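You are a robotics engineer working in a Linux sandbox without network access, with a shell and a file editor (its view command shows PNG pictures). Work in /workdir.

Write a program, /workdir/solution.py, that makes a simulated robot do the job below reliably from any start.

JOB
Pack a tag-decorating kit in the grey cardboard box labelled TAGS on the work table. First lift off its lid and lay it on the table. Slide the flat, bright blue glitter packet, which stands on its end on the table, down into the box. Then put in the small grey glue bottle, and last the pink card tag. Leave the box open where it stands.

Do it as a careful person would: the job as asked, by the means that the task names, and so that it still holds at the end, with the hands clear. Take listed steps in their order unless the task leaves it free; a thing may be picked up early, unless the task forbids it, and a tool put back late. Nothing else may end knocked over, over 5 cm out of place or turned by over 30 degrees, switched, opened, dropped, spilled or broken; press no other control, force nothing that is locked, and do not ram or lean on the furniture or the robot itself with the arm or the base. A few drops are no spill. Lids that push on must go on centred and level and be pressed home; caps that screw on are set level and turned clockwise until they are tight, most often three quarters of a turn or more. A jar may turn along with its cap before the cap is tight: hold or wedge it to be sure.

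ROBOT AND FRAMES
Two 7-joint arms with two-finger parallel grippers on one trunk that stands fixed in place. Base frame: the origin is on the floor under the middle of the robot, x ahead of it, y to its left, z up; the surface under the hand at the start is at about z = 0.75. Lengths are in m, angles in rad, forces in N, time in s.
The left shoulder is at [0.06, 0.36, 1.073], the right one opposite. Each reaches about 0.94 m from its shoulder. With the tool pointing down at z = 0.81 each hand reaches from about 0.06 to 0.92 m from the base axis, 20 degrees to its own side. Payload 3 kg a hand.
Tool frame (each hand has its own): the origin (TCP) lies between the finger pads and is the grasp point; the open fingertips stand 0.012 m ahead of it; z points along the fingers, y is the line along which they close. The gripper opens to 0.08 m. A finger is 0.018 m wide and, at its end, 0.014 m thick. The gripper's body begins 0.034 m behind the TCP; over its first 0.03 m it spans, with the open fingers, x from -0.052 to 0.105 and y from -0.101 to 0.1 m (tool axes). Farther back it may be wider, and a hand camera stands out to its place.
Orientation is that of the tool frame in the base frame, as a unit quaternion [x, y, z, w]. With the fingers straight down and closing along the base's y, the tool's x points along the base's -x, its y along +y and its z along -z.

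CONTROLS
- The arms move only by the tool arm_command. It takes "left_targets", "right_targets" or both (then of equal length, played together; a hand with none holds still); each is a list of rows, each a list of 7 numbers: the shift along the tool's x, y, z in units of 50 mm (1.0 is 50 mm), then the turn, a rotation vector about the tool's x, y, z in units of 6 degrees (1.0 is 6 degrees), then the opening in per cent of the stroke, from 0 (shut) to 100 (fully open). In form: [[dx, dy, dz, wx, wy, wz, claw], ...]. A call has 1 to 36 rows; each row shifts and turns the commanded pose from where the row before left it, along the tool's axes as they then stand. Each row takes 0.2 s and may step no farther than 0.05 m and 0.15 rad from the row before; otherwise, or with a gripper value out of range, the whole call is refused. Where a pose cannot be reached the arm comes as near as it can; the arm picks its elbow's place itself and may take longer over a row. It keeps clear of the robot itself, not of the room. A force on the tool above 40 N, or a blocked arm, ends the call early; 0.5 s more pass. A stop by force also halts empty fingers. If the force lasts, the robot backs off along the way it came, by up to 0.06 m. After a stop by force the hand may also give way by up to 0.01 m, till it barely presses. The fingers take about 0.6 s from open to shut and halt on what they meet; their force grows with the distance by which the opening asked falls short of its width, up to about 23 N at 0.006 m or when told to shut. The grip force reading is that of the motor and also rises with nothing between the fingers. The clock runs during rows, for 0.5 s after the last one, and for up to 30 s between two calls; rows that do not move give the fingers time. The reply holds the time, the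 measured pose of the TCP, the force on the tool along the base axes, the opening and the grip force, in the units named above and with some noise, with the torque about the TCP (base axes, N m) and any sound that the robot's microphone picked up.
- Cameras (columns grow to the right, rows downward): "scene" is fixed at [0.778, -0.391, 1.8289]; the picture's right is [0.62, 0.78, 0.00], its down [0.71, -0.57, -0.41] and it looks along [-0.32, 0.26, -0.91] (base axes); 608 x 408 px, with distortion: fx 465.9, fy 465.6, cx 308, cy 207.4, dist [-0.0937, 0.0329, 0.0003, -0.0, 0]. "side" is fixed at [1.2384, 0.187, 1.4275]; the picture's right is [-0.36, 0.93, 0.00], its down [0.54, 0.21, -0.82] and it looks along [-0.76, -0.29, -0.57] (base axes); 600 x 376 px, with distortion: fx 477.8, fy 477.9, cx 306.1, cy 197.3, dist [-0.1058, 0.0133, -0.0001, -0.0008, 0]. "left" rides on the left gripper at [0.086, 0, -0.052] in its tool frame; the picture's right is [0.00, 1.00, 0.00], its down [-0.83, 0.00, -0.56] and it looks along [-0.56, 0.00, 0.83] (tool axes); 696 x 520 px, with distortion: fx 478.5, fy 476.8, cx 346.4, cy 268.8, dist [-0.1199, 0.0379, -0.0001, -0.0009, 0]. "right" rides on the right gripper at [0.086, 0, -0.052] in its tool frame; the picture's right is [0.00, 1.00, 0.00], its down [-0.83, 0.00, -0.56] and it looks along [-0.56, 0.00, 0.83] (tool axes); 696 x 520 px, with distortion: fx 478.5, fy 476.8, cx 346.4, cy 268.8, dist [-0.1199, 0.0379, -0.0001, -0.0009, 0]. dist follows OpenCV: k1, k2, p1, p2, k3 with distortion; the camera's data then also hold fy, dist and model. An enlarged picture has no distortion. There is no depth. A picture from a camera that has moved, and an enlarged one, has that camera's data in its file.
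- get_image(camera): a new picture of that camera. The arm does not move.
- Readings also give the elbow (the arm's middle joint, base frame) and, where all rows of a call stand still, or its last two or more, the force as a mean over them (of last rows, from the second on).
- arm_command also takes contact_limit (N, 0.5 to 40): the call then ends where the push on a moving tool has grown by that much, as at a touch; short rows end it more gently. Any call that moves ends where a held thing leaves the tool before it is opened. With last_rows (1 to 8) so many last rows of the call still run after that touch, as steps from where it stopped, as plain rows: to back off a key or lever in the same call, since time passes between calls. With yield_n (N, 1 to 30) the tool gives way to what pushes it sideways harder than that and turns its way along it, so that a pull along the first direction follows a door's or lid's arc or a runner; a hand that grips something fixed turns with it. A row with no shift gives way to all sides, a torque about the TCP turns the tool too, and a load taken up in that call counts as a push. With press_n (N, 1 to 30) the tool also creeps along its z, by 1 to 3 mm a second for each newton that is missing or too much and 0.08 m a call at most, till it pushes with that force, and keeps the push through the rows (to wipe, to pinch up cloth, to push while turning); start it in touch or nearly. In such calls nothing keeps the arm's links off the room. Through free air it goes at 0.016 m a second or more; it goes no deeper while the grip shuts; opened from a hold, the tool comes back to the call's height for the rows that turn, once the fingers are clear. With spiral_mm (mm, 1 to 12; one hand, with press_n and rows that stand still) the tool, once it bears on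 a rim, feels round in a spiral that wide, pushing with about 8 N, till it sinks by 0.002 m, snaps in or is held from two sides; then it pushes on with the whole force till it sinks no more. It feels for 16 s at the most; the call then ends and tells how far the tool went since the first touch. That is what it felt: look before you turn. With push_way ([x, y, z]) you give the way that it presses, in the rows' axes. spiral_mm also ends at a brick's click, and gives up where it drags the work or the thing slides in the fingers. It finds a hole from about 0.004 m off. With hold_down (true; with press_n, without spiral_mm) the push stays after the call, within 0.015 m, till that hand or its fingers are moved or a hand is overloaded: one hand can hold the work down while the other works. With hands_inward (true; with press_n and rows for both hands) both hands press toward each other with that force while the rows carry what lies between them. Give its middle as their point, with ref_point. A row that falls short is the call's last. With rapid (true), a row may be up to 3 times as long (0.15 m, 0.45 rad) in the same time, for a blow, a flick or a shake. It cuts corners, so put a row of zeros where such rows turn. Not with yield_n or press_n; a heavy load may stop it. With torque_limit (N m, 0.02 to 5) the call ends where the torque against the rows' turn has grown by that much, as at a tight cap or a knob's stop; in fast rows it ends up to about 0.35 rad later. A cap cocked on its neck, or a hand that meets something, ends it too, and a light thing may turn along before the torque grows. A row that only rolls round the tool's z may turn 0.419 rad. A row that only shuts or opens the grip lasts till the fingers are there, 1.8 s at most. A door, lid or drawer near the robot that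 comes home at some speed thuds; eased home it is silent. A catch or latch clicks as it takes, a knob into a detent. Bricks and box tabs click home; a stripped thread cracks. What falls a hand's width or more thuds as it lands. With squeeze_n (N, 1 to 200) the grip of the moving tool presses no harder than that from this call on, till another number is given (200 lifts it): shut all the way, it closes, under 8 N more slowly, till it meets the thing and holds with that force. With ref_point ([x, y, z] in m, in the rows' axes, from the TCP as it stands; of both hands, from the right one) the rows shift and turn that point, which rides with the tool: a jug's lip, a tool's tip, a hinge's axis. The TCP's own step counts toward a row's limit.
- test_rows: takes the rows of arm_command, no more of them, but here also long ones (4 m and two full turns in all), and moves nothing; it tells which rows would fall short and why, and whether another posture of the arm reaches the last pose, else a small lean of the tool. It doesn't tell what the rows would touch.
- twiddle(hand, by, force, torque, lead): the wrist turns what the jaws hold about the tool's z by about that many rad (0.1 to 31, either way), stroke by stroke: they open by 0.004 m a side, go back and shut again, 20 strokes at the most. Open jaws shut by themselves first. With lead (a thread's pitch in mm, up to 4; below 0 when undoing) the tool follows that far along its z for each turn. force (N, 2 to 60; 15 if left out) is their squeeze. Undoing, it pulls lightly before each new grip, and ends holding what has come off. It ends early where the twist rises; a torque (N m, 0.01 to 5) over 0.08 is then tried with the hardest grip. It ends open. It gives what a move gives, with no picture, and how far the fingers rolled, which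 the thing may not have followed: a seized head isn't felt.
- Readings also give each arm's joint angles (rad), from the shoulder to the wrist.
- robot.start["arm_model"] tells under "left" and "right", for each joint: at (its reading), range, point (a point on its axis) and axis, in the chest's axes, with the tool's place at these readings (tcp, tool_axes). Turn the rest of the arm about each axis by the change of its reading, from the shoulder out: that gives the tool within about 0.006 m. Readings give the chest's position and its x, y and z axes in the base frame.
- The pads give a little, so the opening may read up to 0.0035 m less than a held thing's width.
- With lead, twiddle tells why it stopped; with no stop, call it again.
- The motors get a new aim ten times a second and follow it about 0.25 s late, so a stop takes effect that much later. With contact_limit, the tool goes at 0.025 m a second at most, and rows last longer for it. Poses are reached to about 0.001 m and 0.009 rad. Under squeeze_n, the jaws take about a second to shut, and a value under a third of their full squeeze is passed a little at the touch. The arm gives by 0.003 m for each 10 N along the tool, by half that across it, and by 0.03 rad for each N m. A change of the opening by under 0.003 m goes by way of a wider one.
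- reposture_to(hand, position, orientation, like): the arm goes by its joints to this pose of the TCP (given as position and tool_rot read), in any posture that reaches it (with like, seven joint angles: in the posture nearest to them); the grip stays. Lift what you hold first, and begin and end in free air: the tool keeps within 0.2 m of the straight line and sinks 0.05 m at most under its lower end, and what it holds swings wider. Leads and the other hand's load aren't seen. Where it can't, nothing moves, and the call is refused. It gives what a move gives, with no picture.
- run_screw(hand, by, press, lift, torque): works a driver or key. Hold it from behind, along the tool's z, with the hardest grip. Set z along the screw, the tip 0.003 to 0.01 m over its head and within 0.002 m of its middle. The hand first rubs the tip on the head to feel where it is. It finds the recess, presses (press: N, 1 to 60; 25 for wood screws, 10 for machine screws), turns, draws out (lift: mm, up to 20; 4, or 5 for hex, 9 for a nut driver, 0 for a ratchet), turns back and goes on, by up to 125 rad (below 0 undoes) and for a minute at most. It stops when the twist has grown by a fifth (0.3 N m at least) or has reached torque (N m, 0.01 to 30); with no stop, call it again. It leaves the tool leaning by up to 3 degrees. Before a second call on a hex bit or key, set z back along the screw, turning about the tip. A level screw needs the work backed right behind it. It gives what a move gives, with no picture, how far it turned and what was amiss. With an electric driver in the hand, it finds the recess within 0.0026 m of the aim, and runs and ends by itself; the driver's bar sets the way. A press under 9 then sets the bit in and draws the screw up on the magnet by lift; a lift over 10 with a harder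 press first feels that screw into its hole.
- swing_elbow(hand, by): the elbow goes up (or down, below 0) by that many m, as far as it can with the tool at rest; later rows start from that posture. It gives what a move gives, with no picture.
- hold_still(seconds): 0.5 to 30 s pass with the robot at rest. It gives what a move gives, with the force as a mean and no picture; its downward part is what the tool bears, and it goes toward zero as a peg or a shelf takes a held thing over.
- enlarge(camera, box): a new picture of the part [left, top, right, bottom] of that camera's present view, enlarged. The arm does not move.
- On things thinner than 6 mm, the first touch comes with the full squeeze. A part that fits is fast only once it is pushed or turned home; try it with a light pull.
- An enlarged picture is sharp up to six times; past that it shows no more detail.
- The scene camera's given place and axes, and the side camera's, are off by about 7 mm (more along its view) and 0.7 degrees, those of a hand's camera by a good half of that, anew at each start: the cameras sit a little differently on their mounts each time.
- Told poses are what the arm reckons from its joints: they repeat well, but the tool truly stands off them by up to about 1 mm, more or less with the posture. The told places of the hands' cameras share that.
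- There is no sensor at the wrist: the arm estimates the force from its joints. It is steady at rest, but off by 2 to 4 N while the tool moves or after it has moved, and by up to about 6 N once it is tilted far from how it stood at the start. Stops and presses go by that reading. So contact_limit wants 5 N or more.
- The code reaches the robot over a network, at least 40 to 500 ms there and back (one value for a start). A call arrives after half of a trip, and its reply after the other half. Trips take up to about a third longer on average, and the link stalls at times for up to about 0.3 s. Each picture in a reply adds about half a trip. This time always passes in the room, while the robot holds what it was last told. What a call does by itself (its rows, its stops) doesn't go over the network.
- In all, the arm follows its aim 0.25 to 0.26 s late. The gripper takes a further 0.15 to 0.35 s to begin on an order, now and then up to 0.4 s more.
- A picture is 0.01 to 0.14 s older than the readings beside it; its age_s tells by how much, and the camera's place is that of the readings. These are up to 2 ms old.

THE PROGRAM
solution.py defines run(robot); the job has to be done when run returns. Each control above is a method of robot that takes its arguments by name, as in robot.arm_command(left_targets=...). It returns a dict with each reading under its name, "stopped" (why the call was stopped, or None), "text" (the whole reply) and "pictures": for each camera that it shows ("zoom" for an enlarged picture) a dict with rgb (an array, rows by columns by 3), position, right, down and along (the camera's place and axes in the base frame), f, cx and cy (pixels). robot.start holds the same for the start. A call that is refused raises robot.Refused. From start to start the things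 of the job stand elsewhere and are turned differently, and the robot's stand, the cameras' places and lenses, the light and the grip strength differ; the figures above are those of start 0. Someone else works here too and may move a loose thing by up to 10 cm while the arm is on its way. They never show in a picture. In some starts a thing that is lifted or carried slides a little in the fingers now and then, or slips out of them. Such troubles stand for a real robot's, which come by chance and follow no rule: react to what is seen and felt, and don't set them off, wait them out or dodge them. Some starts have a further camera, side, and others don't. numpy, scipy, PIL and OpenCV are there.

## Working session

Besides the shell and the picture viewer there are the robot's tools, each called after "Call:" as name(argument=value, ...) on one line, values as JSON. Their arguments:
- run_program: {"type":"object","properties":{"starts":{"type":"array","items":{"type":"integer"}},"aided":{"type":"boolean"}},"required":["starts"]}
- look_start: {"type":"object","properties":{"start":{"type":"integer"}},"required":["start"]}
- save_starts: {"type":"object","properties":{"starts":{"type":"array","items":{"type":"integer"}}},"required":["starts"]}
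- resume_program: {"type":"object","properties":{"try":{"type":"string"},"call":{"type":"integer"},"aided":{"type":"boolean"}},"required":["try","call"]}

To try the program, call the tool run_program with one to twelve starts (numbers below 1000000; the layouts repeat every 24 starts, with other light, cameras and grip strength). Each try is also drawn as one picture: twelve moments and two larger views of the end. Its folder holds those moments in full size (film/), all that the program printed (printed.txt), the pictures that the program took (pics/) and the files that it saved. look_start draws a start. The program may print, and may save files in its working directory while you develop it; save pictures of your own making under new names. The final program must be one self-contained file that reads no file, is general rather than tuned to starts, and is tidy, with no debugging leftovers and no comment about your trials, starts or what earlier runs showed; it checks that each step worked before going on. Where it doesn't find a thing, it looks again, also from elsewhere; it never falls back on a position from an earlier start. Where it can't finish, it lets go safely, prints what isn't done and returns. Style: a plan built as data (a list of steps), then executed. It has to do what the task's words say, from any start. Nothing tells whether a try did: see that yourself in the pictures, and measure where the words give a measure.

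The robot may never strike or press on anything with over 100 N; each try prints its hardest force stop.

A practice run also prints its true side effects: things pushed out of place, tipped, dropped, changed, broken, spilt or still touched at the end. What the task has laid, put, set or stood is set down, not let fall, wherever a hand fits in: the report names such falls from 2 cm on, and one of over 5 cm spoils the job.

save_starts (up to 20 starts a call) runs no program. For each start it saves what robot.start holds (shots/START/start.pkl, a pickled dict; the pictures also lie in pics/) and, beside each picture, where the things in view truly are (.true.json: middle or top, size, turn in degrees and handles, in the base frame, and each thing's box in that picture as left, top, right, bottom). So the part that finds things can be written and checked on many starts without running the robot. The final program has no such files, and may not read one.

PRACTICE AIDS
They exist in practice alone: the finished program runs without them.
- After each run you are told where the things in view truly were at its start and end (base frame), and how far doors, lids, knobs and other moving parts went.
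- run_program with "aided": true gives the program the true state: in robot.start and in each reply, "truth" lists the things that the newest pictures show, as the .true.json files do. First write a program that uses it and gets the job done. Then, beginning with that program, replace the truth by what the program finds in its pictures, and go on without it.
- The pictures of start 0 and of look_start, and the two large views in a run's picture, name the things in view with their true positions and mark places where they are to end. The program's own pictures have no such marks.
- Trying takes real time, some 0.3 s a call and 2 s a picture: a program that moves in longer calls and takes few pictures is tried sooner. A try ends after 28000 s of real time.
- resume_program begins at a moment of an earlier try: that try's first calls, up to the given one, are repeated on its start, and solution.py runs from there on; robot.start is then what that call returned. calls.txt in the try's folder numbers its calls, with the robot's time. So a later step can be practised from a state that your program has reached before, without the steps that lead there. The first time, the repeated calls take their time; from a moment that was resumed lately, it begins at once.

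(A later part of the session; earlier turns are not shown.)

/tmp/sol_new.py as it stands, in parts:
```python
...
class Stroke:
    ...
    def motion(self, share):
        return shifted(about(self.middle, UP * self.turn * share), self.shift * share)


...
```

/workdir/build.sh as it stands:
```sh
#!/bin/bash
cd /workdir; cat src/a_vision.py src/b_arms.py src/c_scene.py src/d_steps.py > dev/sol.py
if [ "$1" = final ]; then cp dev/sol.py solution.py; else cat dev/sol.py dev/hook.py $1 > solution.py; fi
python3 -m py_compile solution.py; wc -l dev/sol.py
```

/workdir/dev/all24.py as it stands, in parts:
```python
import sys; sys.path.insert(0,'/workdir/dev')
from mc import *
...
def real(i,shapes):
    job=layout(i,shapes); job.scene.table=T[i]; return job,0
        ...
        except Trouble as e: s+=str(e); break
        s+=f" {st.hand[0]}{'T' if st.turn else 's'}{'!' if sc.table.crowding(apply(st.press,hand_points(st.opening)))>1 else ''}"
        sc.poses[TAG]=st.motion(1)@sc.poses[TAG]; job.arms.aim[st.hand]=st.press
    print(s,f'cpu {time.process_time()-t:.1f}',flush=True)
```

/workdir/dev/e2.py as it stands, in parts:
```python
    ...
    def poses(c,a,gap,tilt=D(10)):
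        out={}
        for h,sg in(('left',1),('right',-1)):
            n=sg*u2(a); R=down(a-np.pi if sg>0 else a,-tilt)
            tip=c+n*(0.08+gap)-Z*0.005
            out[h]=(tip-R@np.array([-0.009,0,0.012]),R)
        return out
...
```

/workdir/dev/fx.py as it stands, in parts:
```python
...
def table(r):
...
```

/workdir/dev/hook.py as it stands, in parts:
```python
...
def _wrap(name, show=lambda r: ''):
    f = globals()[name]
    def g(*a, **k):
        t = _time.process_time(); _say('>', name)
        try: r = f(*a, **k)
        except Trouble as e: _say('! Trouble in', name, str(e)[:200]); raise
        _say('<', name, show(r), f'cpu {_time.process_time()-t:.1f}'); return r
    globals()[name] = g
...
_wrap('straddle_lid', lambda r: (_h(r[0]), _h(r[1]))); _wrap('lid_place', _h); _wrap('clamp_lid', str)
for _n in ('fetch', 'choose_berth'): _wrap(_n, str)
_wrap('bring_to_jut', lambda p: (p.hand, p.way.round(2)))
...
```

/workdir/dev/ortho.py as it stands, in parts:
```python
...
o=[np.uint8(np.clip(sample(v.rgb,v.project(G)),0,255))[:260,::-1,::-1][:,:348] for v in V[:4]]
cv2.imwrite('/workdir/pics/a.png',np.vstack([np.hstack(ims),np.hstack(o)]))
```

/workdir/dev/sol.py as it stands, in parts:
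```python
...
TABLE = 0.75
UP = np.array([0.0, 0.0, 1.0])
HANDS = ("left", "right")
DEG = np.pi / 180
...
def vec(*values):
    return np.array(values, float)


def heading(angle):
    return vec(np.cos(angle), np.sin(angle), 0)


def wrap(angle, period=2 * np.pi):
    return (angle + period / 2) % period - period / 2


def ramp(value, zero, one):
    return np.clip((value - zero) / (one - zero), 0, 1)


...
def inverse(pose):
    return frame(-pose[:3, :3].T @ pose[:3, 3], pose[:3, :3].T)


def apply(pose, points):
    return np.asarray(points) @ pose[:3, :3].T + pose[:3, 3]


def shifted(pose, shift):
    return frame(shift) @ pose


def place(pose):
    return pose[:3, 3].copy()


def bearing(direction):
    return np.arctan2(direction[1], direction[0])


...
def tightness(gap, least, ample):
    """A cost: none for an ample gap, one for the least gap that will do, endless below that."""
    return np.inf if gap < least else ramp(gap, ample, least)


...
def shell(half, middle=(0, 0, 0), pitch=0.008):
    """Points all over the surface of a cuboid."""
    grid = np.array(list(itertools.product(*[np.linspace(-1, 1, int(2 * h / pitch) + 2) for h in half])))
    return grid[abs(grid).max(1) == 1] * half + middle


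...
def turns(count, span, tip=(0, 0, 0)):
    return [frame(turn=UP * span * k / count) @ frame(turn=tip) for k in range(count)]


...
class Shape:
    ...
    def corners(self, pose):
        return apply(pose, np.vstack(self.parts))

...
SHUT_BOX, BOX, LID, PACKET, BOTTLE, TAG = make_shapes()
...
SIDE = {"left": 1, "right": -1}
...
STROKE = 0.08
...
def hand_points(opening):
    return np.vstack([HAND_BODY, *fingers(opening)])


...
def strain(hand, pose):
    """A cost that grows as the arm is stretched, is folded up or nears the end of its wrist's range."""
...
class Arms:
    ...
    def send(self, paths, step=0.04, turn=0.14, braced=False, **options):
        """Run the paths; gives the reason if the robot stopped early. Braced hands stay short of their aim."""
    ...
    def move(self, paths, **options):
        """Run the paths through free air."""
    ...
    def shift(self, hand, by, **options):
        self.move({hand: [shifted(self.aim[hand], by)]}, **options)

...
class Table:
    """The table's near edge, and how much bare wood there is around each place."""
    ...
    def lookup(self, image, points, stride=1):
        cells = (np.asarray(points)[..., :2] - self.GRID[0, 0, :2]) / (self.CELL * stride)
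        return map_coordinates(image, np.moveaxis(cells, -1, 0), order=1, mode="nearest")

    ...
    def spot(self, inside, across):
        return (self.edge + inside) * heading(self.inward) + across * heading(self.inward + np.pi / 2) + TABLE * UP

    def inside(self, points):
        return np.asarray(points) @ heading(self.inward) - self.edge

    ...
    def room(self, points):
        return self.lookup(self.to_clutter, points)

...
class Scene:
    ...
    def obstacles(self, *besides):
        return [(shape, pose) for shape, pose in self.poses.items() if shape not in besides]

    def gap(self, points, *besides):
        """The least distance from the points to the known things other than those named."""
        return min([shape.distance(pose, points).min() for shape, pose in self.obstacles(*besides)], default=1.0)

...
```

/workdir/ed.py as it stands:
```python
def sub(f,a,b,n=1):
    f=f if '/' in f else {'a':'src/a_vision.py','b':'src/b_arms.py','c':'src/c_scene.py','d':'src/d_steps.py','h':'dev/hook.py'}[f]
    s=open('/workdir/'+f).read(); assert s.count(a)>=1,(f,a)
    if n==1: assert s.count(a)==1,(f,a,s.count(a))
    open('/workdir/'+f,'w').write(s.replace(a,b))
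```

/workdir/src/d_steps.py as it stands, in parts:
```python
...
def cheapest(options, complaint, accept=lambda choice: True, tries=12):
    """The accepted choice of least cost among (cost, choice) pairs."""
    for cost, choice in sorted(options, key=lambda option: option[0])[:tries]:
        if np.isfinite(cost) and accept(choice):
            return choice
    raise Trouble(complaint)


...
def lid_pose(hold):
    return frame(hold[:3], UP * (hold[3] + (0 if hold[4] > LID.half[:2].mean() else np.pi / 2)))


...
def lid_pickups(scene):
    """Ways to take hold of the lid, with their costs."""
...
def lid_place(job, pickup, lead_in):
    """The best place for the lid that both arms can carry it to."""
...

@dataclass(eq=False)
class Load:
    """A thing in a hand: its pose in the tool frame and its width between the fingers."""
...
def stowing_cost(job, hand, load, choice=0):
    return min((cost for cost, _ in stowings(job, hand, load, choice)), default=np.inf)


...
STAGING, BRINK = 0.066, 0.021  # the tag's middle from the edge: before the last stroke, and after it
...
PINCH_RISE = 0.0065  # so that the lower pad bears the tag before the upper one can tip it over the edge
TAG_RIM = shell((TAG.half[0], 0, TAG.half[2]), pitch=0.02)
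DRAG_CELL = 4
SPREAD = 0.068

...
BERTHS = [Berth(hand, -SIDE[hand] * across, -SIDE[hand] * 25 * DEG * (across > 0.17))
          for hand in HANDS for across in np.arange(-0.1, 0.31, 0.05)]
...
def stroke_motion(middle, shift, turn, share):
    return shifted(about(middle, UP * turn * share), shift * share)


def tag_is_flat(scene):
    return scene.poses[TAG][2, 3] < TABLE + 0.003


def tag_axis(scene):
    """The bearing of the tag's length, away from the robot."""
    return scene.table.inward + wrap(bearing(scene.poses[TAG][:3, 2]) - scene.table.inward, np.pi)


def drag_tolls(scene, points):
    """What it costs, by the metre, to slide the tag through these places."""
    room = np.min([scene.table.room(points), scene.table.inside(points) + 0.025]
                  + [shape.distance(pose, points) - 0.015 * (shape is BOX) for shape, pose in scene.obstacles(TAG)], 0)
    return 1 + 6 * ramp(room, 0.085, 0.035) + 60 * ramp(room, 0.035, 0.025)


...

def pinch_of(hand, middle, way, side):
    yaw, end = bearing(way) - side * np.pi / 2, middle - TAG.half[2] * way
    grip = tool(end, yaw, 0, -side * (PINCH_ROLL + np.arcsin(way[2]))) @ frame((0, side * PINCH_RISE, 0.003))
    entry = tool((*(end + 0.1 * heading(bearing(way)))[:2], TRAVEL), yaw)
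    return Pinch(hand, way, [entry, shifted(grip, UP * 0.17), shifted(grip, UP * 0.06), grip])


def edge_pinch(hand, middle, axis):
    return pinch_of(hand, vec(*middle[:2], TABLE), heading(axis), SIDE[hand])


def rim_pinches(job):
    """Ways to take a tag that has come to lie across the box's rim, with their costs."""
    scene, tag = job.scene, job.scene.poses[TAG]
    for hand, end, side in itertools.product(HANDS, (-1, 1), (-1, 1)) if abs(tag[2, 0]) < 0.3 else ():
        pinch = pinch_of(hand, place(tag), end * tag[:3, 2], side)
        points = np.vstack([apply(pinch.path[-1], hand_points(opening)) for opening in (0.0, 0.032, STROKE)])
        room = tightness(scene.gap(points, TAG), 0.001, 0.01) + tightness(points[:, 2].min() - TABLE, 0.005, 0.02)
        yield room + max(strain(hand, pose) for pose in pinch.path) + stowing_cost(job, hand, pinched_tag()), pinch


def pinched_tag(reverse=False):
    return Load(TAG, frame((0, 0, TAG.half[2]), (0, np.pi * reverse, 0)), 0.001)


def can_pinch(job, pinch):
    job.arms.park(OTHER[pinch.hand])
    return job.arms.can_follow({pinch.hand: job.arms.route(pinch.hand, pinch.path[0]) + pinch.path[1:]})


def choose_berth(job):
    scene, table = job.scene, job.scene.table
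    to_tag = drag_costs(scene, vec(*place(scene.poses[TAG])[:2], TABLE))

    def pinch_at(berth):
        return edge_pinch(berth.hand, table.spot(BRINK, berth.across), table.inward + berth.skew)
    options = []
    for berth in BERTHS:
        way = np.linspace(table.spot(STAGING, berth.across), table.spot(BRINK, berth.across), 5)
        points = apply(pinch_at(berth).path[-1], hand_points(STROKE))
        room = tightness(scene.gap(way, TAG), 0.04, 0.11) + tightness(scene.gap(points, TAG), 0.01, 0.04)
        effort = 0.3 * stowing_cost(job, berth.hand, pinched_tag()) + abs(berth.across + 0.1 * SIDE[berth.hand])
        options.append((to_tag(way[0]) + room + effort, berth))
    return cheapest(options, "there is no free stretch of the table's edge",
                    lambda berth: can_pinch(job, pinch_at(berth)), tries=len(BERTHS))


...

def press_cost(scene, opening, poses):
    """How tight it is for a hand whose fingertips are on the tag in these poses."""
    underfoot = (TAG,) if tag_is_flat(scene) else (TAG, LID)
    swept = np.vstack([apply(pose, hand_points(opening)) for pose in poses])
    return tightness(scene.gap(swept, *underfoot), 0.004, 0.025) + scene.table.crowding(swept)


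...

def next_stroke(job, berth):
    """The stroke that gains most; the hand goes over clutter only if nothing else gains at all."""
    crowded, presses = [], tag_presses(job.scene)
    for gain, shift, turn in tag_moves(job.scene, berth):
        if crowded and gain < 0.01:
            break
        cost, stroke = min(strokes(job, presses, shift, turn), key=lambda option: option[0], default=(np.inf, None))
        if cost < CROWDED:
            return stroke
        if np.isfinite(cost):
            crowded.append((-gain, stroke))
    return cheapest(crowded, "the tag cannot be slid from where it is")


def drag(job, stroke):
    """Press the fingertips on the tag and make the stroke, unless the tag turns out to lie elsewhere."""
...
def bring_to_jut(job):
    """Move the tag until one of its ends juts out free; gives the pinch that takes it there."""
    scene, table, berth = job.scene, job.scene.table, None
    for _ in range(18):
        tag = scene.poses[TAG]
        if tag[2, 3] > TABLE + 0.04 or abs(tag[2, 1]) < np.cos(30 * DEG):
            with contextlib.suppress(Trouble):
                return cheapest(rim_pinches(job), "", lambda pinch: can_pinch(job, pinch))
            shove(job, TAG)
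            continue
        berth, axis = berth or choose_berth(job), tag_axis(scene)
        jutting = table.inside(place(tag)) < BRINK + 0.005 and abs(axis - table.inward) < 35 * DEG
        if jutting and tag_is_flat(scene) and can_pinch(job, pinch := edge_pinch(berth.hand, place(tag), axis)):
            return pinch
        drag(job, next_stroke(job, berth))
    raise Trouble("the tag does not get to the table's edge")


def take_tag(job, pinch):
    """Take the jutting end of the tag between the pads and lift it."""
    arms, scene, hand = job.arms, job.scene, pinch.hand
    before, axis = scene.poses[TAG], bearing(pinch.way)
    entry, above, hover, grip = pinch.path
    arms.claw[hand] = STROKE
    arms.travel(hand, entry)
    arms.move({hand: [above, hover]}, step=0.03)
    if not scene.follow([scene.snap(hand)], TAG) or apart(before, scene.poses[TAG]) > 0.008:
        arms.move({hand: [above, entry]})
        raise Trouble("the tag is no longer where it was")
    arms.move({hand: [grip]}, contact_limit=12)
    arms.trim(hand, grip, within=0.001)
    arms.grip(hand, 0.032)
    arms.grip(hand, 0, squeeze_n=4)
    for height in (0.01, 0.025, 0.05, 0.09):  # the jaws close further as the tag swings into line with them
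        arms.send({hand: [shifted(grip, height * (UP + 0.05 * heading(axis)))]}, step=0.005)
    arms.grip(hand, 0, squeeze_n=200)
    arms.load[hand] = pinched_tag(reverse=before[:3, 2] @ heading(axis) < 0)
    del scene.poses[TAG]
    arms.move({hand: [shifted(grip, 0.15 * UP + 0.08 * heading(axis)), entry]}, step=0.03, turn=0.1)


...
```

```bash
cd /workdir; cat > /tmp/e.py <<'E'
from ed import sub
sub('d','''    for height in (0.01, 0.025, 0.05, 0.09):  # the jaws close further as the tag swings into line with them
        arms.send({hand: [shifted(grip, height * (UP + 0.05 * heading(axis)))]}, step=0.005)
''','''    for height in (0.01, 0.025, 0.05, 0.09):  # the jaws close further as the tag swings into line with them
        arms.send({hand: [shifted(grip, height * (UP + (0.05 - pinch.way[2]) * heading(axis)))]}, step=0.005)
''')
sub('d','''def pinch_of(hand, middle, way, side):''','''def pinch_of(hand, middle, way, side, depth=0.003):''')
sub('d','''side * PINCH_RISE, 0.003))''','''side * PINCH_RISE, depth))''')
sub('d','''    for hand, end, side in itertools.product(HANDS, (-1, 1), (-1, 1)) if abs(tag[2, 0]) < 0.3 else ():
        pinch = pinch_of(hand, place(tag), end * tag[:3, 2], side)
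''','''    for hand, end, side, depth in itertools.product(HANDS, (-1, 1), (-1, 1), (0.003, 0.007)):
        pinch = pinch_of(hand, place(tag), end * tag[:3, 2], side, depth)
''')
sub('d','''        yield room + max(strain(hand, pose) for pose in pinch.path) + stowing_cost(job, hand, pinched_tag()), pinch''',
'''        effort = max(strain(hand, pose) for pose in pinch.path) + stowing_cost(job, hand, pinched_tag())
        if abs(tag[2, 0]) < 0.3:
            yield room + effort - 100 * depth, pinch''')
sub('dev/all24.py','st.motion(1)@','stroke_motion(place(sc.poses[TAG]),st.shift,st.turn,1)@')
E
python3 /tmp/e.py; ./build.sh; cat > dev/mc4.py <<'E'
import sys; sys.path.insert(0,'/workdir/dev')
from all24 import *
rng=np.random.default_rng(int(sys.argv[1])); res=[]
for k in range(int(sys.argv[2])):
    i=(k*5+int(sys.argv[1]))%24
    job,top=real(i,(BOX,PACKET,BOTTLE,TAG)); sc=job.scene; sc.poses[SHUT_BOX]=sc.poses.pop(BOX)
    c,pick=min(lid_pickups(sc),key=lambda o:o[0]); goal=lid_place(job,pick,[])
    base={BOX:sc.poses[SHUT_BOX],LID:lid_pose(goal)}; p0=place(base[BOX])
    for rep in range(4):
        sc.poses=dict(base)
        while True:
            p=p0+rng.uniform(.06,.16)*heading(rng.uniform(0,7)); put(job,TAG,p[0],p[1],rng.uniform(0,360),SIDE_)
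            g=sc.gap(apply(sc.poses[TAG],shell(TAG.half)),TAG)
            if 0.0005<g<.03 and sc.table.inside(p)>.008 and sc.table.room(p[None])[0]>.03: break
        loc=apply(inverse(base[BOX]),p)[:2]; rel=np.degrees(wrap(bearing(sc.poses[TAG][:3,2])-bearing(base[BOX][:3,0]),np.pi)); ins=sc.table.inside(p)
        t=time.process_time(); s=''; ok=False
        try:
            b=choose_berth(job)
            for n in range(18):
                if sc.table.inside(place(sc.poses[TAG]))<BRINK+.005 and abs(tag_axis(sc)-sc.table.inward)<35*DEG:
                    pin=edge_pinch(b.hand,place(sc.poses[TAG]),tag_axis(sc)); gp=min(sc.gap(apply(q,hand_points(STROKE)),TAG) for q in pin.path)
                    ok=True; s+=f' gap {gp:.3f} strain {max(strain(b.hand,q) for q in pin.path):.1f}' if gp<.008 or not np.isfinite(max(strain(b.hand,q) for q in pin.path)) else ''; break
                st=next_stroke(job,b); s+=f"{'T' if st.turn else 's'}"
                sc.poses[TAG]=stroke_motion(place(sc.poses[TAG]),st.shift,st.turn,1)@sc.poses[TAG]; job.arms.aim[st.hand]=st.press
        except Trouble as e: s+=' '+str(e)[:25]
        res.append(ok)
        if not ok or 'gap' in s: print(i,'local',loc,round(rel),f'gap {g:.3f} inside {ins:.3f}',s,f'cpu {time.process_time()-t:.0f}',flush=True)
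print(sum(res),len(res))
E
(timeout 550 python3 dev/mc4.py 1 12 > /tmp/a.txt 2>&1 &  timeout 550 python3 dev/mc4.py 13 12 > /tmp/b.txt 2>&1; wait); cat /tmp/a.txt /tmp/b.txt
```

```text
1869 dev/sol.py
1 local [ 0.033 -0.106] 48 gap 0.009 inside 0.275 sTssssssssssssssss cpu 5
1 local [-0.016  0.087] -11 gap 0.009 inside 0.087 sTTsssssssssssssss cpu 5
1 local [-0.15  -0.045] 11 gap 0.024 inside 0.228 sTss gap 0.114 strain inf cpu 1
1 local [ 0.075 -0.082] 40 gap 0.003 inside 0.248 ssssssssssssssssss cpu 6
11 local [ 0.098 -0.104] -74 gap 0.017 inside 0.234 sTssssssssssssssss cpu 5
11 local [ 0.137 -0.041] -15 gap 0.010 inside 0.222 ssssssssssssssssss cpu 6
21 local [0.017 0.097] -26 gap 0.009 inside 0.058 sTs gap 0.093 strain inf cpu 1
21 local [-0.145  0.021] 5 gap 0.017 inside 0.208 ssTs gap 0.093 strain inf cpu 1
2 local [-0.112 -0.042] -79 gap 0.009 inside 0.195 ssssssssssssssssss cpu 5
7 local [-0.144 -0.056] 62 gap 0.020 inside 0.091 sTs gap 0.032 strain inf cpu 1
12 local [-0.15   0.017] -14 gap 0.020 inside 0.033 s gap 0.070 strain inf cpu 0
17 local [-0.044 -0.074] 4 gap 0.001 inside 0.144  the tag cannot be slid fr cpu 0
22 local [-0.067 -0.112] -31 gap 0.029 inside 0.199 Tsss gap 0.071 strain inf cpu 1
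22 local [-0.107 -0.089] 11 gap 0.011 inside 0.156 sTs gap 0.070 strain inf cpu 1
22 local [-0.058 -0.106] 86 gap 0.013 inside 0.200 ssTs gap 0.069 strain inf cpu 1
41 48
18 local [-0.011 -0.102] -82 gap 0.007 inside 0.055 s gap 0.083 strain inf cpu 0
4 local [-0.044 -0.072] 2 gap 0.001 inside 0.138  the tag cannot be slid fr cpu 0
14 local [ 0.111 -0.023] 75 gap 0.002 inside 0.033  the tag cannot be slid fr cpu 0
5 local [-0.026  0.081] 3 gap 0.010 inside 0.135 sTs gap 0.035 strain inf cpu 1
5 local [0.064 0.095] 25 gap 0.007 inside 0.056 sTs gap 0.035 strain inf cpu 1
15 local [-0.125  0.053] 45 gap 0.015 inside 0.141 sTsssss gap 0.178 strain inf cpu 2
46 48
```

```bash
cd /workdir; cat > dev/mc5.py <<'E'
import sys; sys.path.insert(0,'/workdir/dev')
from all24 import *
ims=[]
for i,loc,rel in ((1,(.033,-.106),48),(1,(-.016,.087),-11),(11,(.098,-.104),-74),(2,(-.112,-.042),-79)):
    job,top=real(i,(BOX,PACKET,BOTTLE,TAG)); sc=job.scene; sc.poses[SHUT_BOX]=sc.poses.pop(BOX)
    c,pick=min(lid_pickups(sc),key=lambda o:o[0]); goal=lid_place(job,pick,[])
    sc.poses={BOX:sc.poses[SHUT_BOX],LID:lid_pose(goal)}; p=apply(sc.poses[BOX],(*loc,0))
    put(job,TAG,p[0],p[1],np.degrees(bearing(sc.poses[BOX][:3,0]))+rel+90,SIDE_)
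    im=cv2.cvtColor(np.uint8(np.clip(sc.table.to_clutter*2500,0,200)),cv2.COLOR_GRAY2BGR)
    px=lambda P:((np.atleast_2d(P)[:,:2]-Table.GRID[0,0,:2])/Table.CELL)[:,::-1].round().astype(np.int32)
    def draw(s,col): cv2.polylines(im,[cv2.convexHull(px(s.corners(sc.poses[s])))],True,col,1)
    draw(BOX,(255,0,0)); draw(LID,(255,0,0)); b=choose_berth(job); cv2.circle(im,tuple(px(sc.table.spot(STAGING,b.across))[0].tolist()),3,(0,255,0),-1)
    cv2.line(im,tuple(px(sc.table.spot(0,-1))[0].tolist()),tuple(px(sc.table.spot(0,1))[0].tolist()),(0,255,255))
    print(i,b)
    for n in range(9):
        draw(TAG,(0,0,255))
        if sc.table.inside(place(sc.poses[TAG]))<BRINK+.005: break
        st=next_stroke(job,b); print('  ',place(sc.poses[TAG])[:2],round(np.degrees(tag_axis(sc))),st.hand,st.shift[:2],round(np.degrees(st.turn)))
        sc.poses[TAG]=stroke_motion(place(sc.poses[TAG]),st.shift,st.turn,1)@sc.poses[TAG]; job.arms.aim[st.hand]=st.press
    ims.append(im[40:260])
cv2.imwrite('pics/a.png',np.vstack([np.hstack(ims[:2]),np.hstack(ims[2:])]))
E
python3 dev/mc5.py | cut -c1-100
```

```text
1 Berth(hand='right', across=np.float64(0.30000000000000004), skew=np.float64(0.4363323129985824))
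   [ 0.682 -0.174] -38 right [-0.031  0.116] 0
   [ 0.651 -0.058] -38 left [-0.02   0.035] 63
   [ 0.631 -0.023] 25 right [0.028 0.028] 0
   [0.66  0.005] 25 right [-0.01  -0.039] 0
   [ 0.649 -0.033] 25 right [0.01  0.039] 0
   [0.66  0.005] 25 right [-0.01  -0.039] 0
   [ 0.649 -0.033] 25 right [0.01  0.039] 0
   [0.66  0.005] 25 right [-0.01  -0.039] 0
   [ 0.649 -0.033] 25 right [0.01  0.039] 0
1 Berth(hand='left', across=np.float64(-0.25), skew=np.float64(-0.4363323129985824))
   [ 0.493 -0.236] 83 right [-0.02  -0.016] 0
   [ 0.473 -0.252] 83 right [-0.02  -0.035] 36
   [ 0.453 -0.287] -61 right [0. 0.] 18
   [ 0.453 -0.287] -43 right [0.01  0.039] 0
   [ 0.463 -0.248] -43 right [ 0.01  -0.004] 0
   [ 0.473 -0.252] -43 right [-0.02  -0.035] 0
   [ 0.453 -0.287] -43 right [0.01  0.039] 0
   [ 0.463 -0.248] -43 right [ 0.01  -0.004] 0
   [ 0.473 -0.252] -43 right [-0.02  -0.035] 0
11 Berth(hand='right', across=np.float64(0.15), skew=np.float64(0.0))
   [ 0.643 -0.325] -32 right [0.021 0.077] 0
   [ 0.664 -0.247] -32 right [-0.04   0.069] 32
   [ 0.624 -0.178] 0 right [0.021 0.077] 0
   [ 0.645 -0.101] 0 right [0.02  0.035] 0
   [ 0.665 -0.066] 0 right [-0.01  -0.039] 0
   [ 0.654 -0.105] 0 right [0.01  0.039] 0
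   [ 0.665 -0.066] 0 right [-0.01  -0.039] 0
   [ 0.654 -0.105] 0 right [0.01  0.039] 0
   [ 0.665 -0.066] 0 right [-0.01  -0.039] 0
2 Berth(hand='right', across=np.float64(0.05000000000000002), skew=np.float64(0.0))
   [0.605 0.131] 5 left [0.01  0.039] 0
   [0.615 0.169] 5 left [0.028 0.028] 0
   [0.644 0.198] 5 left [-0.028 -0.028] 0
   [0.615 0.169] 5 left [0.028 0.028] 0
   [0.644 0.198] 5 left [-0.028 -0.028] 0
   [0.615 0.169] 5 left [0.028 0.028] 0
   [0.644 0.198] 5 left [-0.028 -0.028] 0
   [0.615 0.169] 5 left [0.028 0.028] 0
   [0.644 0.198] 5 left [-0.028 -0.028] 0
```

View /workdir/pics/a.png

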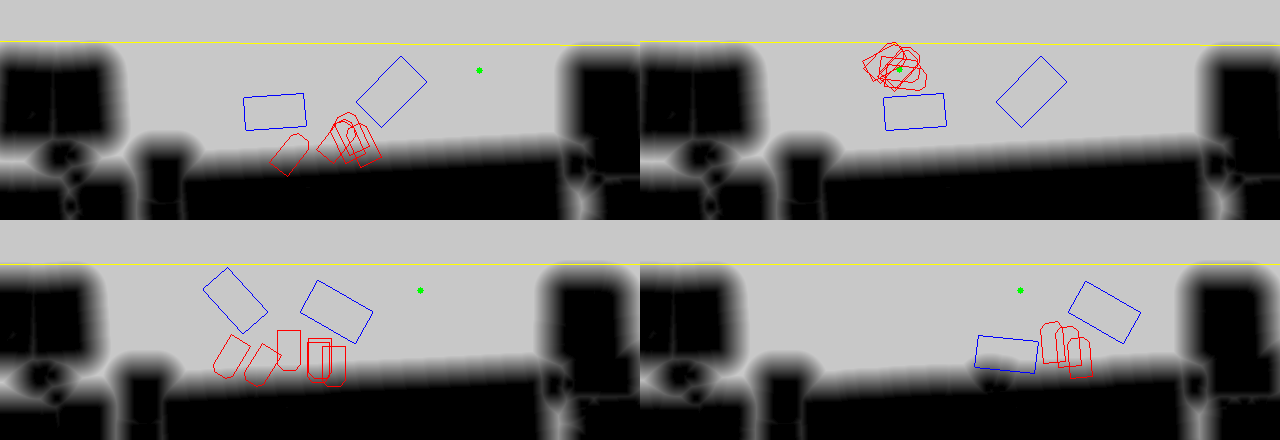

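```bash
cd /workdir; python3 dev/all24.py > /tmp/old24.txt 2>&1; cat > /tmp/e.py <<'E'
from ed import sub
s=open('/workdir/src/d_steps.py').read()
def cut(a,b,new):
    global s
    i=s.index(a); j=s.index(b,i); s=s[:i]+new+s[j:]
cut('def drag_tolls(scene, points):','@dataclass(eq=False)\nclass Pinch:','''class DragMap:
    """What it costs to slide the tag (by the metre) and to turn it (by the radian), for each bearing and place."""
    STRIDE, STEP = 4, 15 * DEG
    GRID, CELL = Table.GRID[::STRIDE, ::STRIDE], STRIDE * Table.CELL

    def __init__(self, scene):
        table = scene.table
        to_box = BOX.distance(scene.poses[BOX], Table.GRID)
        room = np.min([table.to_clutter] + [shape.distance(at, Table.GRID) for shape, at in scene.obstacles(TAG)], 0)

        def least(image, half):
            """The image's least value under a rectangle about each place, for each bearing."""
            points = np.unique(shell((*half, 0), pitch=max(half) / 1.9), axis=0)
            return np.array([table.lookup(image, self.GRID[:, :, None] + apply(turn, points)).min(-1)
                             for turn in turns(round(np.pi / self.STEP), np.pi)])

        def toll(gap, least, ample):
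            return 6 * ramp(gap, ample, least) + 60 * ramp(gap, least, least - 0.008)
        self.slide = (1 + toll(least(room, TAG.half[[2, 0]]), 0.012, 0.05) + toll(table.inside(self.GRID), 0.018, 0.05)
                      + toll(table.lookup(to_box, self.GRID), 0.056, 0.1))
        self.turn = 0.1 * (2 + self.slide + 4 * toll(least(to_box, (0.1, 0.045)), 0.014, 0.03)
                           + 4 * toll(least(table.inside(Table.GRID), (0.05, 0.01)), 0.006, 0.012))

    def at(self, image, spots, axes):
        cells = np.moveaxis((spots - self.GRID[0, 0])[..., :2] / self.CELL, -1, 0)
        index = np.broadcast_arrays(np.mod(axes, np.pi) / self.STEP, *np.atleast_1d(*cells))
        return map_coordinates(np.vstack([image, image[:1]]), index, order=1, mode="nearest")

    def costs_to(self, spot, axis):
        """The cost of the best way from each bearing and place to this one."""
        distance = np.linalg.norm((self.GRID - spot)[..., :2], axis=-1)
        skew = abs(wrap(np.arange(len(self.slide)) * self.STEP - axis, np.pi))[:, None, None]
        cost = np.where((distance < 0.015) & (skew < self.STEP), distance + 0.3 * skew, 1e3)
        steps = [((0, *way), self.slide * self.CELL * np.hypot(*way))
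                 for way in itertools.product((-1, 0, 1), repeat=2)]
        steps += [((way, 0, 0), self.turn * self.STEP) for way in (-1, 1)]
        for way, toll in steps * 120:
            cost = np.minimum(cost, np.roll(cost, way, (0, 1, 2)) + toll)
        return cost


@dataclass(eq=False)
class Course:
    """The berth that the tag is bound for, with what it costs to get there from anywhere."""
    berth: Berth
    tolls: DragMap
    remaining: np.ndarray


''')
cut('def choose_berth(job):','def press_cost(','''def choose_course(job):
    scene, table, tolls = job.scene, job.scene.table, DragMap(job.scene)
    to_tag = tolls.costs_to(place(scene.poses[TAG]), tag_axis(scene))

    def pinch_at(berth):
        return edge_pinch(berth.hand, table.spot(BRINK, berth.across), table.inward + berth.skew)
    options = []
    for berth in BERTHS:
        way = np.linspace(table.spot(STAGING, berth.across), table.spot(BRINK, berth.across), 5)
        points = apply(pinch_at(berth).path[-1], hand_points(STROKE))
        room = tightness(scene.gap(way, TAG), 0.04, 0.11) + tightness(scene.gap(points, TAG), 0.01, 0.04)
        effort = 0.3 * stowing_cost(job, berth.hand, pinched_tag()) + abs(berth.across + 0.1 * SIDE[berth.hand])
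        options.append((tolls.at(to_tag, way[0], table.inward + berth.skew)[0] + room + effort, berth))
    berth = cheapest(options, "there is no free stretch of the table's edge",
                     lambda berth: can_pinch(job, pinch_at(berth)), tries=len(BERTHS))
    return Course(berth, tolls, tolls.costs_to(table.spot(STAGING, berth.across), table.inward + berth.skew))


def tag_moves(scene, course):
    """Shifts and turns of the tag, each with how much nearer to the berth it leads, the best first."""
    table, berth, tolls = scene.table, course.berth, course.tolls
    axis, shares = tag_axis(scene), np.linspace(0, 1, 8)
    skew = wrap(axis - table.inward - berth.skew, np.pi)
    middle, staging = vec(*place(scene.poses[TAG])[:2], TABLE), table.spot(STAGING, berth.across)
    shifts = [length * heading(way) for length in (0.015, 0.04, 0.08, 0.12) for way in np.arange(0, 360, 15) * DEG]
    shifts += [np.zeros(3)] + [staging - middle] * int(np.linalg.norm(staging - middle) < 0.14)
    swings = [0] + [turn for turn in (-skew, *vec(-60, -30, 30, 60) * DEG) if abs(turn) > 8 * DEG]
    moves = []
    for shift, turn in itertools.product(shifts, swings):
        remaining, slide, swing = (tolls.at(image, middle + shares[:, None] * shift, axis + shares * turn)
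                                   for image in (course.remaining, tolls.slide, tolls.turn))
        passage = slide.mean() * np.linalg.norm(shift) + swing.mean() * abs(turn)
        if turn or np.linalg.norm(shift) > 0.01:
            moves.append((remaining[0] - remaining[-1] - 0.5 * passage, shift, turn))
    aside = abs((middle - staging) @ heading(table.inward + np.pi / 2))
    if abs(skew) < 10 * DEG and aside < 0.025 and table.inside(middle) < 0.13 and tag_is_flat(scene):
        moves.append((np.inf, table.spot(BRINK, berth.across) - middle, 0))
    return sorted(moves, key=lambda move: -move[0])


''')
open('/workdir/src/d_steps.py','w').write(s)
sub('d','DRAG_CELL = 4\n','')
sub('d','def next_stroke(job, berth):','def next_stroke(job, course):')
sub('d','in tag_moves(job.scene, berth):','in tag_moves(job.scene, course):')
sub('d','scene, table, berth = job.scene, job.scene.table, None','scene, table, course = job.scene, job.scene.table, None')
sub('d','berth, axis = berth or choose_berth(job), tag_axis(scene)','course, axis = course or choose_course(job), tag_axis(scene)')
sub('d','''        if jutting and tag_is_flat(scene) and can_pinch(job, pinch := edge_pinch(berth.hand, place(tag), axis)):
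            return pinch
        drag(job, next_stroke(job, berth))''','''        pinch = edge_pinch(course.berth.hand, place(tag), axis)
        if jutting and tag_is_flat(scene) and can_pinch(job, pinch):
            return pinch
        drag(job, next_stroke(job, course))''')
sub('h',"for _n in ('fetch', 'choose_berth'): _wrap(_n, str)","_wrap('fetch', str); _wrap('choose_course', lambda c: (c.berth.hand, round(float(c.berth.across), 2)))")
for f in ('dev/all24.py','dev/mc4.py','dev/mc5.py'):
    sub(f,'b=choose_berth(job)','co=choose_course(job); b=co.berth'); sub(f,'next_stroke(job,b)','next_stroke(job,co)')
E
python3 /tmp/e.py; ./build.sh; python3 dev/all24.py > /tmp/new24.txt 2>&1; paste <(sed 's/pick.*berth//' /tmp/old24.txt | cut -c1-50) <(sed 's/.*berth//' /tmp/new24.txt) | column -t -s$'\t'
```

```text
1903 dev/sol.pybash: column: command not found
```

```bash
cd /workdir; paste -d'|' <(sed 's/pick.*berth//' /tmp/old24.txt | cut -c1-60) <(sed 's/.*berth//' /tmp/new24.txt); (timeout 500 python3 dev/mc4.py 1 12 > /tmp/a.txt 2>&1 &  timeout 500 python3 dev/mc4.py 13 12 > /tmp/b.txt 2>&1; wait); grep -v "strain inf" /tmp/a.txt /tmp/b.txt
```

```text
 0  r 0.05: ls lT ls cpu 0.7| r 0.05: rs ls lT lT rs ls cpu 1.8
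 1  r 0.30: lT ls cpu 0.4| r 0.30: lT ls cpu 0.5
 2  r 0.05: lT ls cpu 0.4| l -0.10: ls rs rT rs rs cpu 1.6
 3  r 0.10: ls ls cpu 0.5| r 0.10: ls ls cpu 0.7
 4  r 0.10: lT ls cpu 0.4| r 0.10: lT ls cpu 0.5
 5  r 0.10: rT rs rs cpu 0.7| r 0.15: rT ls cpu 0.5
 6  r 0.10: ls lT ls cpu 0.7| r 0.10: ls ls lT ls cpu 1.2
 7  r 0.10: lT ls ls cpu 0.7| r 0.10: lT ls ls cpu 0.9
 8  r 0.15: lT ls cpu 0.4| r 0.20: lT ls cpu 0.5
 9  r 0.05: rT rs cpu 0.4| r 0.05: rs rT rs cpu 0.9
10  r 0.10: lT ls cpu 0.4| r 0.10: lT ls cpu 0.5
11  r 0.15: lT ls cpu 0.4| r 0.15: lT ls cpu 0.6
12  r 0.05: lT ls cpu 0.4| r 0.05: ls lT ls cpu 0.9
13  r 0.15: lT! ls ls cpu 0.7| r 0.20: lT! ls ls cpu 0.8
14  r 0.15: rT rs cpu 0.4| r 0.20: rs rs cpu 0.7
15  r 0.10: rT rs rs cpu 0.7| r 0.10: rT rT rs cpu 0.8
16  r 0.10: lT ls rs ls cpu 1.0| r 0.10: ls lT rs ls cpu 1.3
17  r 0.30: ls lT ls cpu 0.7| r 0.30: ls lT ls cpu 1.0
18  r 0.00: rs cpu 0.2| r 0.00: rs cpu 0.3
19  r 0.30: ls ls cpu 0.5| r 0.30: ls ls cpu 0.7
20  r 0.10: lT ls cpu 0.4| r 0.10: rT rs cpu 0.5
21  r 0.10: ls rs ls cpu 0.8| r 0.10: ls ls cpu 0.7
22  r 0.30: ls lT ls cpu 0.8| r 0.30: ls lT ls cpu 0.9
23  r 0.05: ls cpu 0.2| r 0.05: ls cpu 0.3
/tmp/a.txt:1 local [-0.016  0.087] -11 gap 0.009 inside 0.087 ssTsssssssssssssss cpu 7
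/tmp/a.txt:1 local [ 0.075 -0.082] 40 gap 0.003 inside 0.248 ssssssssssssssssss cpu 8
/tmp/a.txt:11 local [ 0.098 -0.104] -74 gap 0.017 inside 0.234 ssssssssssssssssss cpu 7
/tmp/a.txt:11 local [ 0.137 -0.041] -15 gap 0.010 inside 0.222 ssssssssssssssssss cpu 8
/tmp/a.txt:17 local [-0.044 -0.074] 4 gap 0.001 inside 0.144  the tag cannot be slid fr cpu 1
/tmp/a.txt:22 local [-0.067 -0.112] -31 gap 0.029 inside 0.199 sTssssssssssssssss cpu 8
/tmp/a.txt:22 local [-0.107 -0.089] 11 gap 0.011 inside 0.156 ssssssssssssssssss cpu 8
/tmp/a.txt:22 local [-0.058 -0.106] 86 gap 0.013 inside 0.200 ssssssssssssssssss cpu 8
/tmp/a.txt:8 local [-0.145  0.001] 56 gap 0.018 inside 0.251 ssssssssssssssssss cpu 8
/tmp/a.txt:39 48
/tmp/b.txt:4 local [-0.044 -0.072] 2 gap 0.001 inside 0.138  the tag cannot be slid fr cpu 1
/tmp/b.txt:14 local [ 0.111 -0.023] 75 gap 0.002 inside 0.033  the tag cannot be slid fr cpu 1
/tmp/b.txt:14 local [-0.018  0.101] -39 gap 0.007 inside 0.128 ssssssssssssssssss cpu 8
/tmp/b.txt:5 local [0.064 0.095] 25 gap 0.007 inside 0.056 ssTsssssssssssssss cpu 7
/tmp/b.txt:44 48
```

```bash
cd /workdir; cat > dev/mc5.py <<'E'
import sys; sys.path.insert(0,'/workdir/dev')
from all24 import *
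ims=[]
for i,loc,rel in ((1,(-.016,.087),-11),(1,(.075,-.082),40),(11,(.098,-.104),-74),(22,(-.107,-.089),11),(8,(-.145,.001),56),(5,(.064,.095),25)):
    job,top=real(i,(BOX,PACKET,BOTTLE,TAG)); sc=job.scene; sc.poses[SHUT_BOX]=sc.poses.pop(BOX)
    c,pick=min(lid_pickups(sc),key=lambda o:o[0]); goal=lid_place(job,pick,[])
    sc.poses={BOX:sc.poses[SHUT_BOX],LID:lid_pose(goal)}; p=apply(sc.poses[BOX],(*loc,0))
    put(job,TAG,p[0],p[1],np.degrees(bearing(sc.poses[BOX][:3,0]))+rel+90,SIDE_)
    im=cv2.cvtColor(np.uint8(np.clip(sc.table.to_clutter*2500,0,200)),cv2.COLOR_GRAY2BGR)
    px=lambda P:((np.atleast_2d(P)[:,:2]-Table.GRID[0,0,:2])/Table.CELL)[:,::-1].round().astype(np.int32)
    def draw(s,col): cv2.polylines(im,[cv2.convexHull(px(s.corners(sc.poses[s])))],True,col,1)
    draw(BOX,(255,0,0)); draw(LID,(255,0,0)); co=choose_course(job); b=co.berth; cv2.circle(im,tuple(px(sc.table.spot(STAGING,b.across))[0].tolist()),3,(0,255,0),-1)
    cv2.line(im,tuple(px(sc.table.spot(0,-1))[0].tolist()),tuple(px(sc.table.spot(0,1))[0].tolist()),(0,255,255))
    print(i,b.hand,round(b.across,2))
    for n in range(6):
        draw(TAG,(0,0,255))
        if sc.table.inside(place(sc.poses[TAG]))<BRINK+.005: break
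        st=next_stroke(job,co); g,sh,tu=tag_moves(sc,co)[0]
        print('  ',place(sc.poses[TAG])[:2],round(np.degrees(tag_axis(sc))),'V',co.tolls.at(co.remaining,place(sc.poses[TAG]),tag_axis(sc)).round(2),st.hand[0],st.shift[:2],round(np.degrees(st.turn)),'| best',round(g,2),sh[:2],round(np.degrees(tu)))
        sc.poses[TAG]=stroke_motion(place(sc.poses[TAG]),st.shift,st.turn,1)@sc.poses[TAG]; job.arms.aim[st.hand]=st.press
    ims.append(im[40:260])
cv2.imwrite('pics/a.png',np.vstack([np.hstack(ims[k:k+2]) for k in (0,2,4)]))
E
python3 dev/mc5.py | cut -c1-120
```

```text
1 left -0.3
   [ 0.493 -0.236] 83 V [2.34] r [-0.039 -0.01 ] 0 | best 0.89 [-0.039 -0.01 ] 0
   [ 0.455 -0.246] 83 V [0.9] r [-0.   -0.12] 0 | best 0.15 [-0.   -0.12] 0
   [ 0.455 -0.366] 83 V [0.57] r [0.015 0.   ] 60 | best 0.1 [0.015 0.   ] 60
   [ 0.47  -0.366] -37 V [0.19] r [-0.007  0.013] 0 | best -0.0 [-0.007  0.013] 0
   [ 0.462 -0.353] -37 V [0.19] r [-0.004  0.014] 0 | best -0.01 [-0.004  0.014] 0
   [ 0.458 -0.339] -37 V [0.19] r [ 0.004 -0.014] 0 | best -0.01 [ 0.004 -0.014] 0
1 right 0.3
   [ 0.656 -0.133] -46 V [4.64] r [0.014 0.004] 0 | best 1.14 [0.014 0.004] 0
   [ 0.67 -0.13] -46 V [2.98] r [0.   0.08] 0 | best 0.39 [0.   0.08] 0
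   [ 0.67 -0.05] -46 V [2.16] r [-0.011  0.011] 0 | best 0.21 [0.   0.04] -30
   [ 0.659 -0.039] -46 V [2.06] r [0.    0.015] 0 | best 0.18 [0.01  0.039] -30
   [ 0.659 -0.024] -46 V [2.04] r [0.    0.015] 0 | best 0.19 [0.011 0.011] -30
   [ 0.659 -0.009] -46 V [2.04] r [-0.    -0.015] 0 | best 0.22 [0.011 0.011] -30
11 right 0.2
   [ 0.643 -0.325] -32 V [2.76] r [-0.   -0.08] 0 | best 0.19 [-0.   -0.08] 0
   [ 0.643 -0.405] -32 V [2.37] r [-0.004 -0.014] 0 | best 0.01 [-0.004 -0.014] 0
   [ 0.64  -0.419] -32 V [2.35] r [-0.008 -0.013] 0 | best 0.03 [ 0.014 -0.004] -30
   [ 0.632 -0.432] -32 V [2.35] r [0.008 0.013] 0 | best 0.09 [0.035 0.02 ] -60
   [ 0.64  -0.419] -32 V [2.35] r [-0.008 -0.013] 0 | best 0.03 [ 0.014 -0.004] -30
   [ 0.632 -0.432] -32 V [2.35] r [0.008 0.013] 0 | best 0.09 [0.035 0.02 ] -60
22 right -0.1
   [ 0.617 -0.37 ] 62 V [3.8] r [ 0.028 -0.028] 0 | best 0.36 [ 0.028 -0.028] 0
   [ 0.645 -0.398] 62 V [3.24] r [0.039 0.01 ] 0 | best 0.03 [0.039 0.01 ] 0
   [ 0.684 -0.388] 62 V [3.18] r [0.011 0.011] 0 | best 0.01 [0.011 0.011] 0
   [ 0.694 -0.377] 62 V [3.17] r [0.004 0.014] 0 | best 0.0 [0.004 0.014] 0
   [ 0.698 -0.363] 62 V [3.16] r [0.004 0.014] 0 | best -0.02 [0.004 0.014] 0
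   [ 0.702 -0.349] 62 V [3.16] r [-0.004 -0.014] 0 | best -0.0 [-0.004 -0.014] 0
8 left -0.1
   [ 0.71  -0.129] -18 V [1.02] r [-0.116 -0.031] 0 | best 0.22 [-0.116 -0.031] 0
   [ 0.594 -0.16 ] -18 V [0.34] r [-0.057  0.057] 0 | best 0.12 [-0.057  0.057] 0
   [ 0.538 -0.103] -18 V [0.11] r [-0.013  0.001] 0 | best 0.0 [-0.013  0.001] 0
   [ 0.525 -0.102] -18 V [0.1] l [-0.004  0.014] 0 | best -0.02 [-0.004  0.014] 0
   [ 0.521 -0.088] -18 V [0.11] l [ 0.008 -0.013] 0 | best 0.0 [ 0.008 -0.013] 0
   [ 0.528 -0.101] -18 V [0.1] l [-0.015  0.   ] 0 | best -0.01 [-0.015  0.   ] 0
5 left -0.3
   [ 0.465 -0.194] 45 V [1.45] r [ 0.01  -0.039] 0 | best 0.68 [ 0.01  -0.039] 0
   [ 0.476 -0.233] 45 V [0.45] r [ 0.    -0.067] 0 | best 0.04 [ 0.    -0.067] 0
   [ 0.476 -0.3  ] 45 V [0.37] r [0.015 0.   ] -60 | best 0.14 [0.015 0.   ] -60
   [ 0.491 -0.3  ] -15 V [0.07] r [-0.015  0.   ] 0 | best 0.0 [-0.015  0.   ] 0
   [ 0.476 -0.3  ] -15 V [0.06] r [-0.015  0.   ] 0 | best -0.02 [-0.015  0.   ] 0
   [ 0.461 -0.3  ] -15 V [0.07] r [0.015 0.   ] 0 | best 0.0 [0.015 0.   ] 0
```

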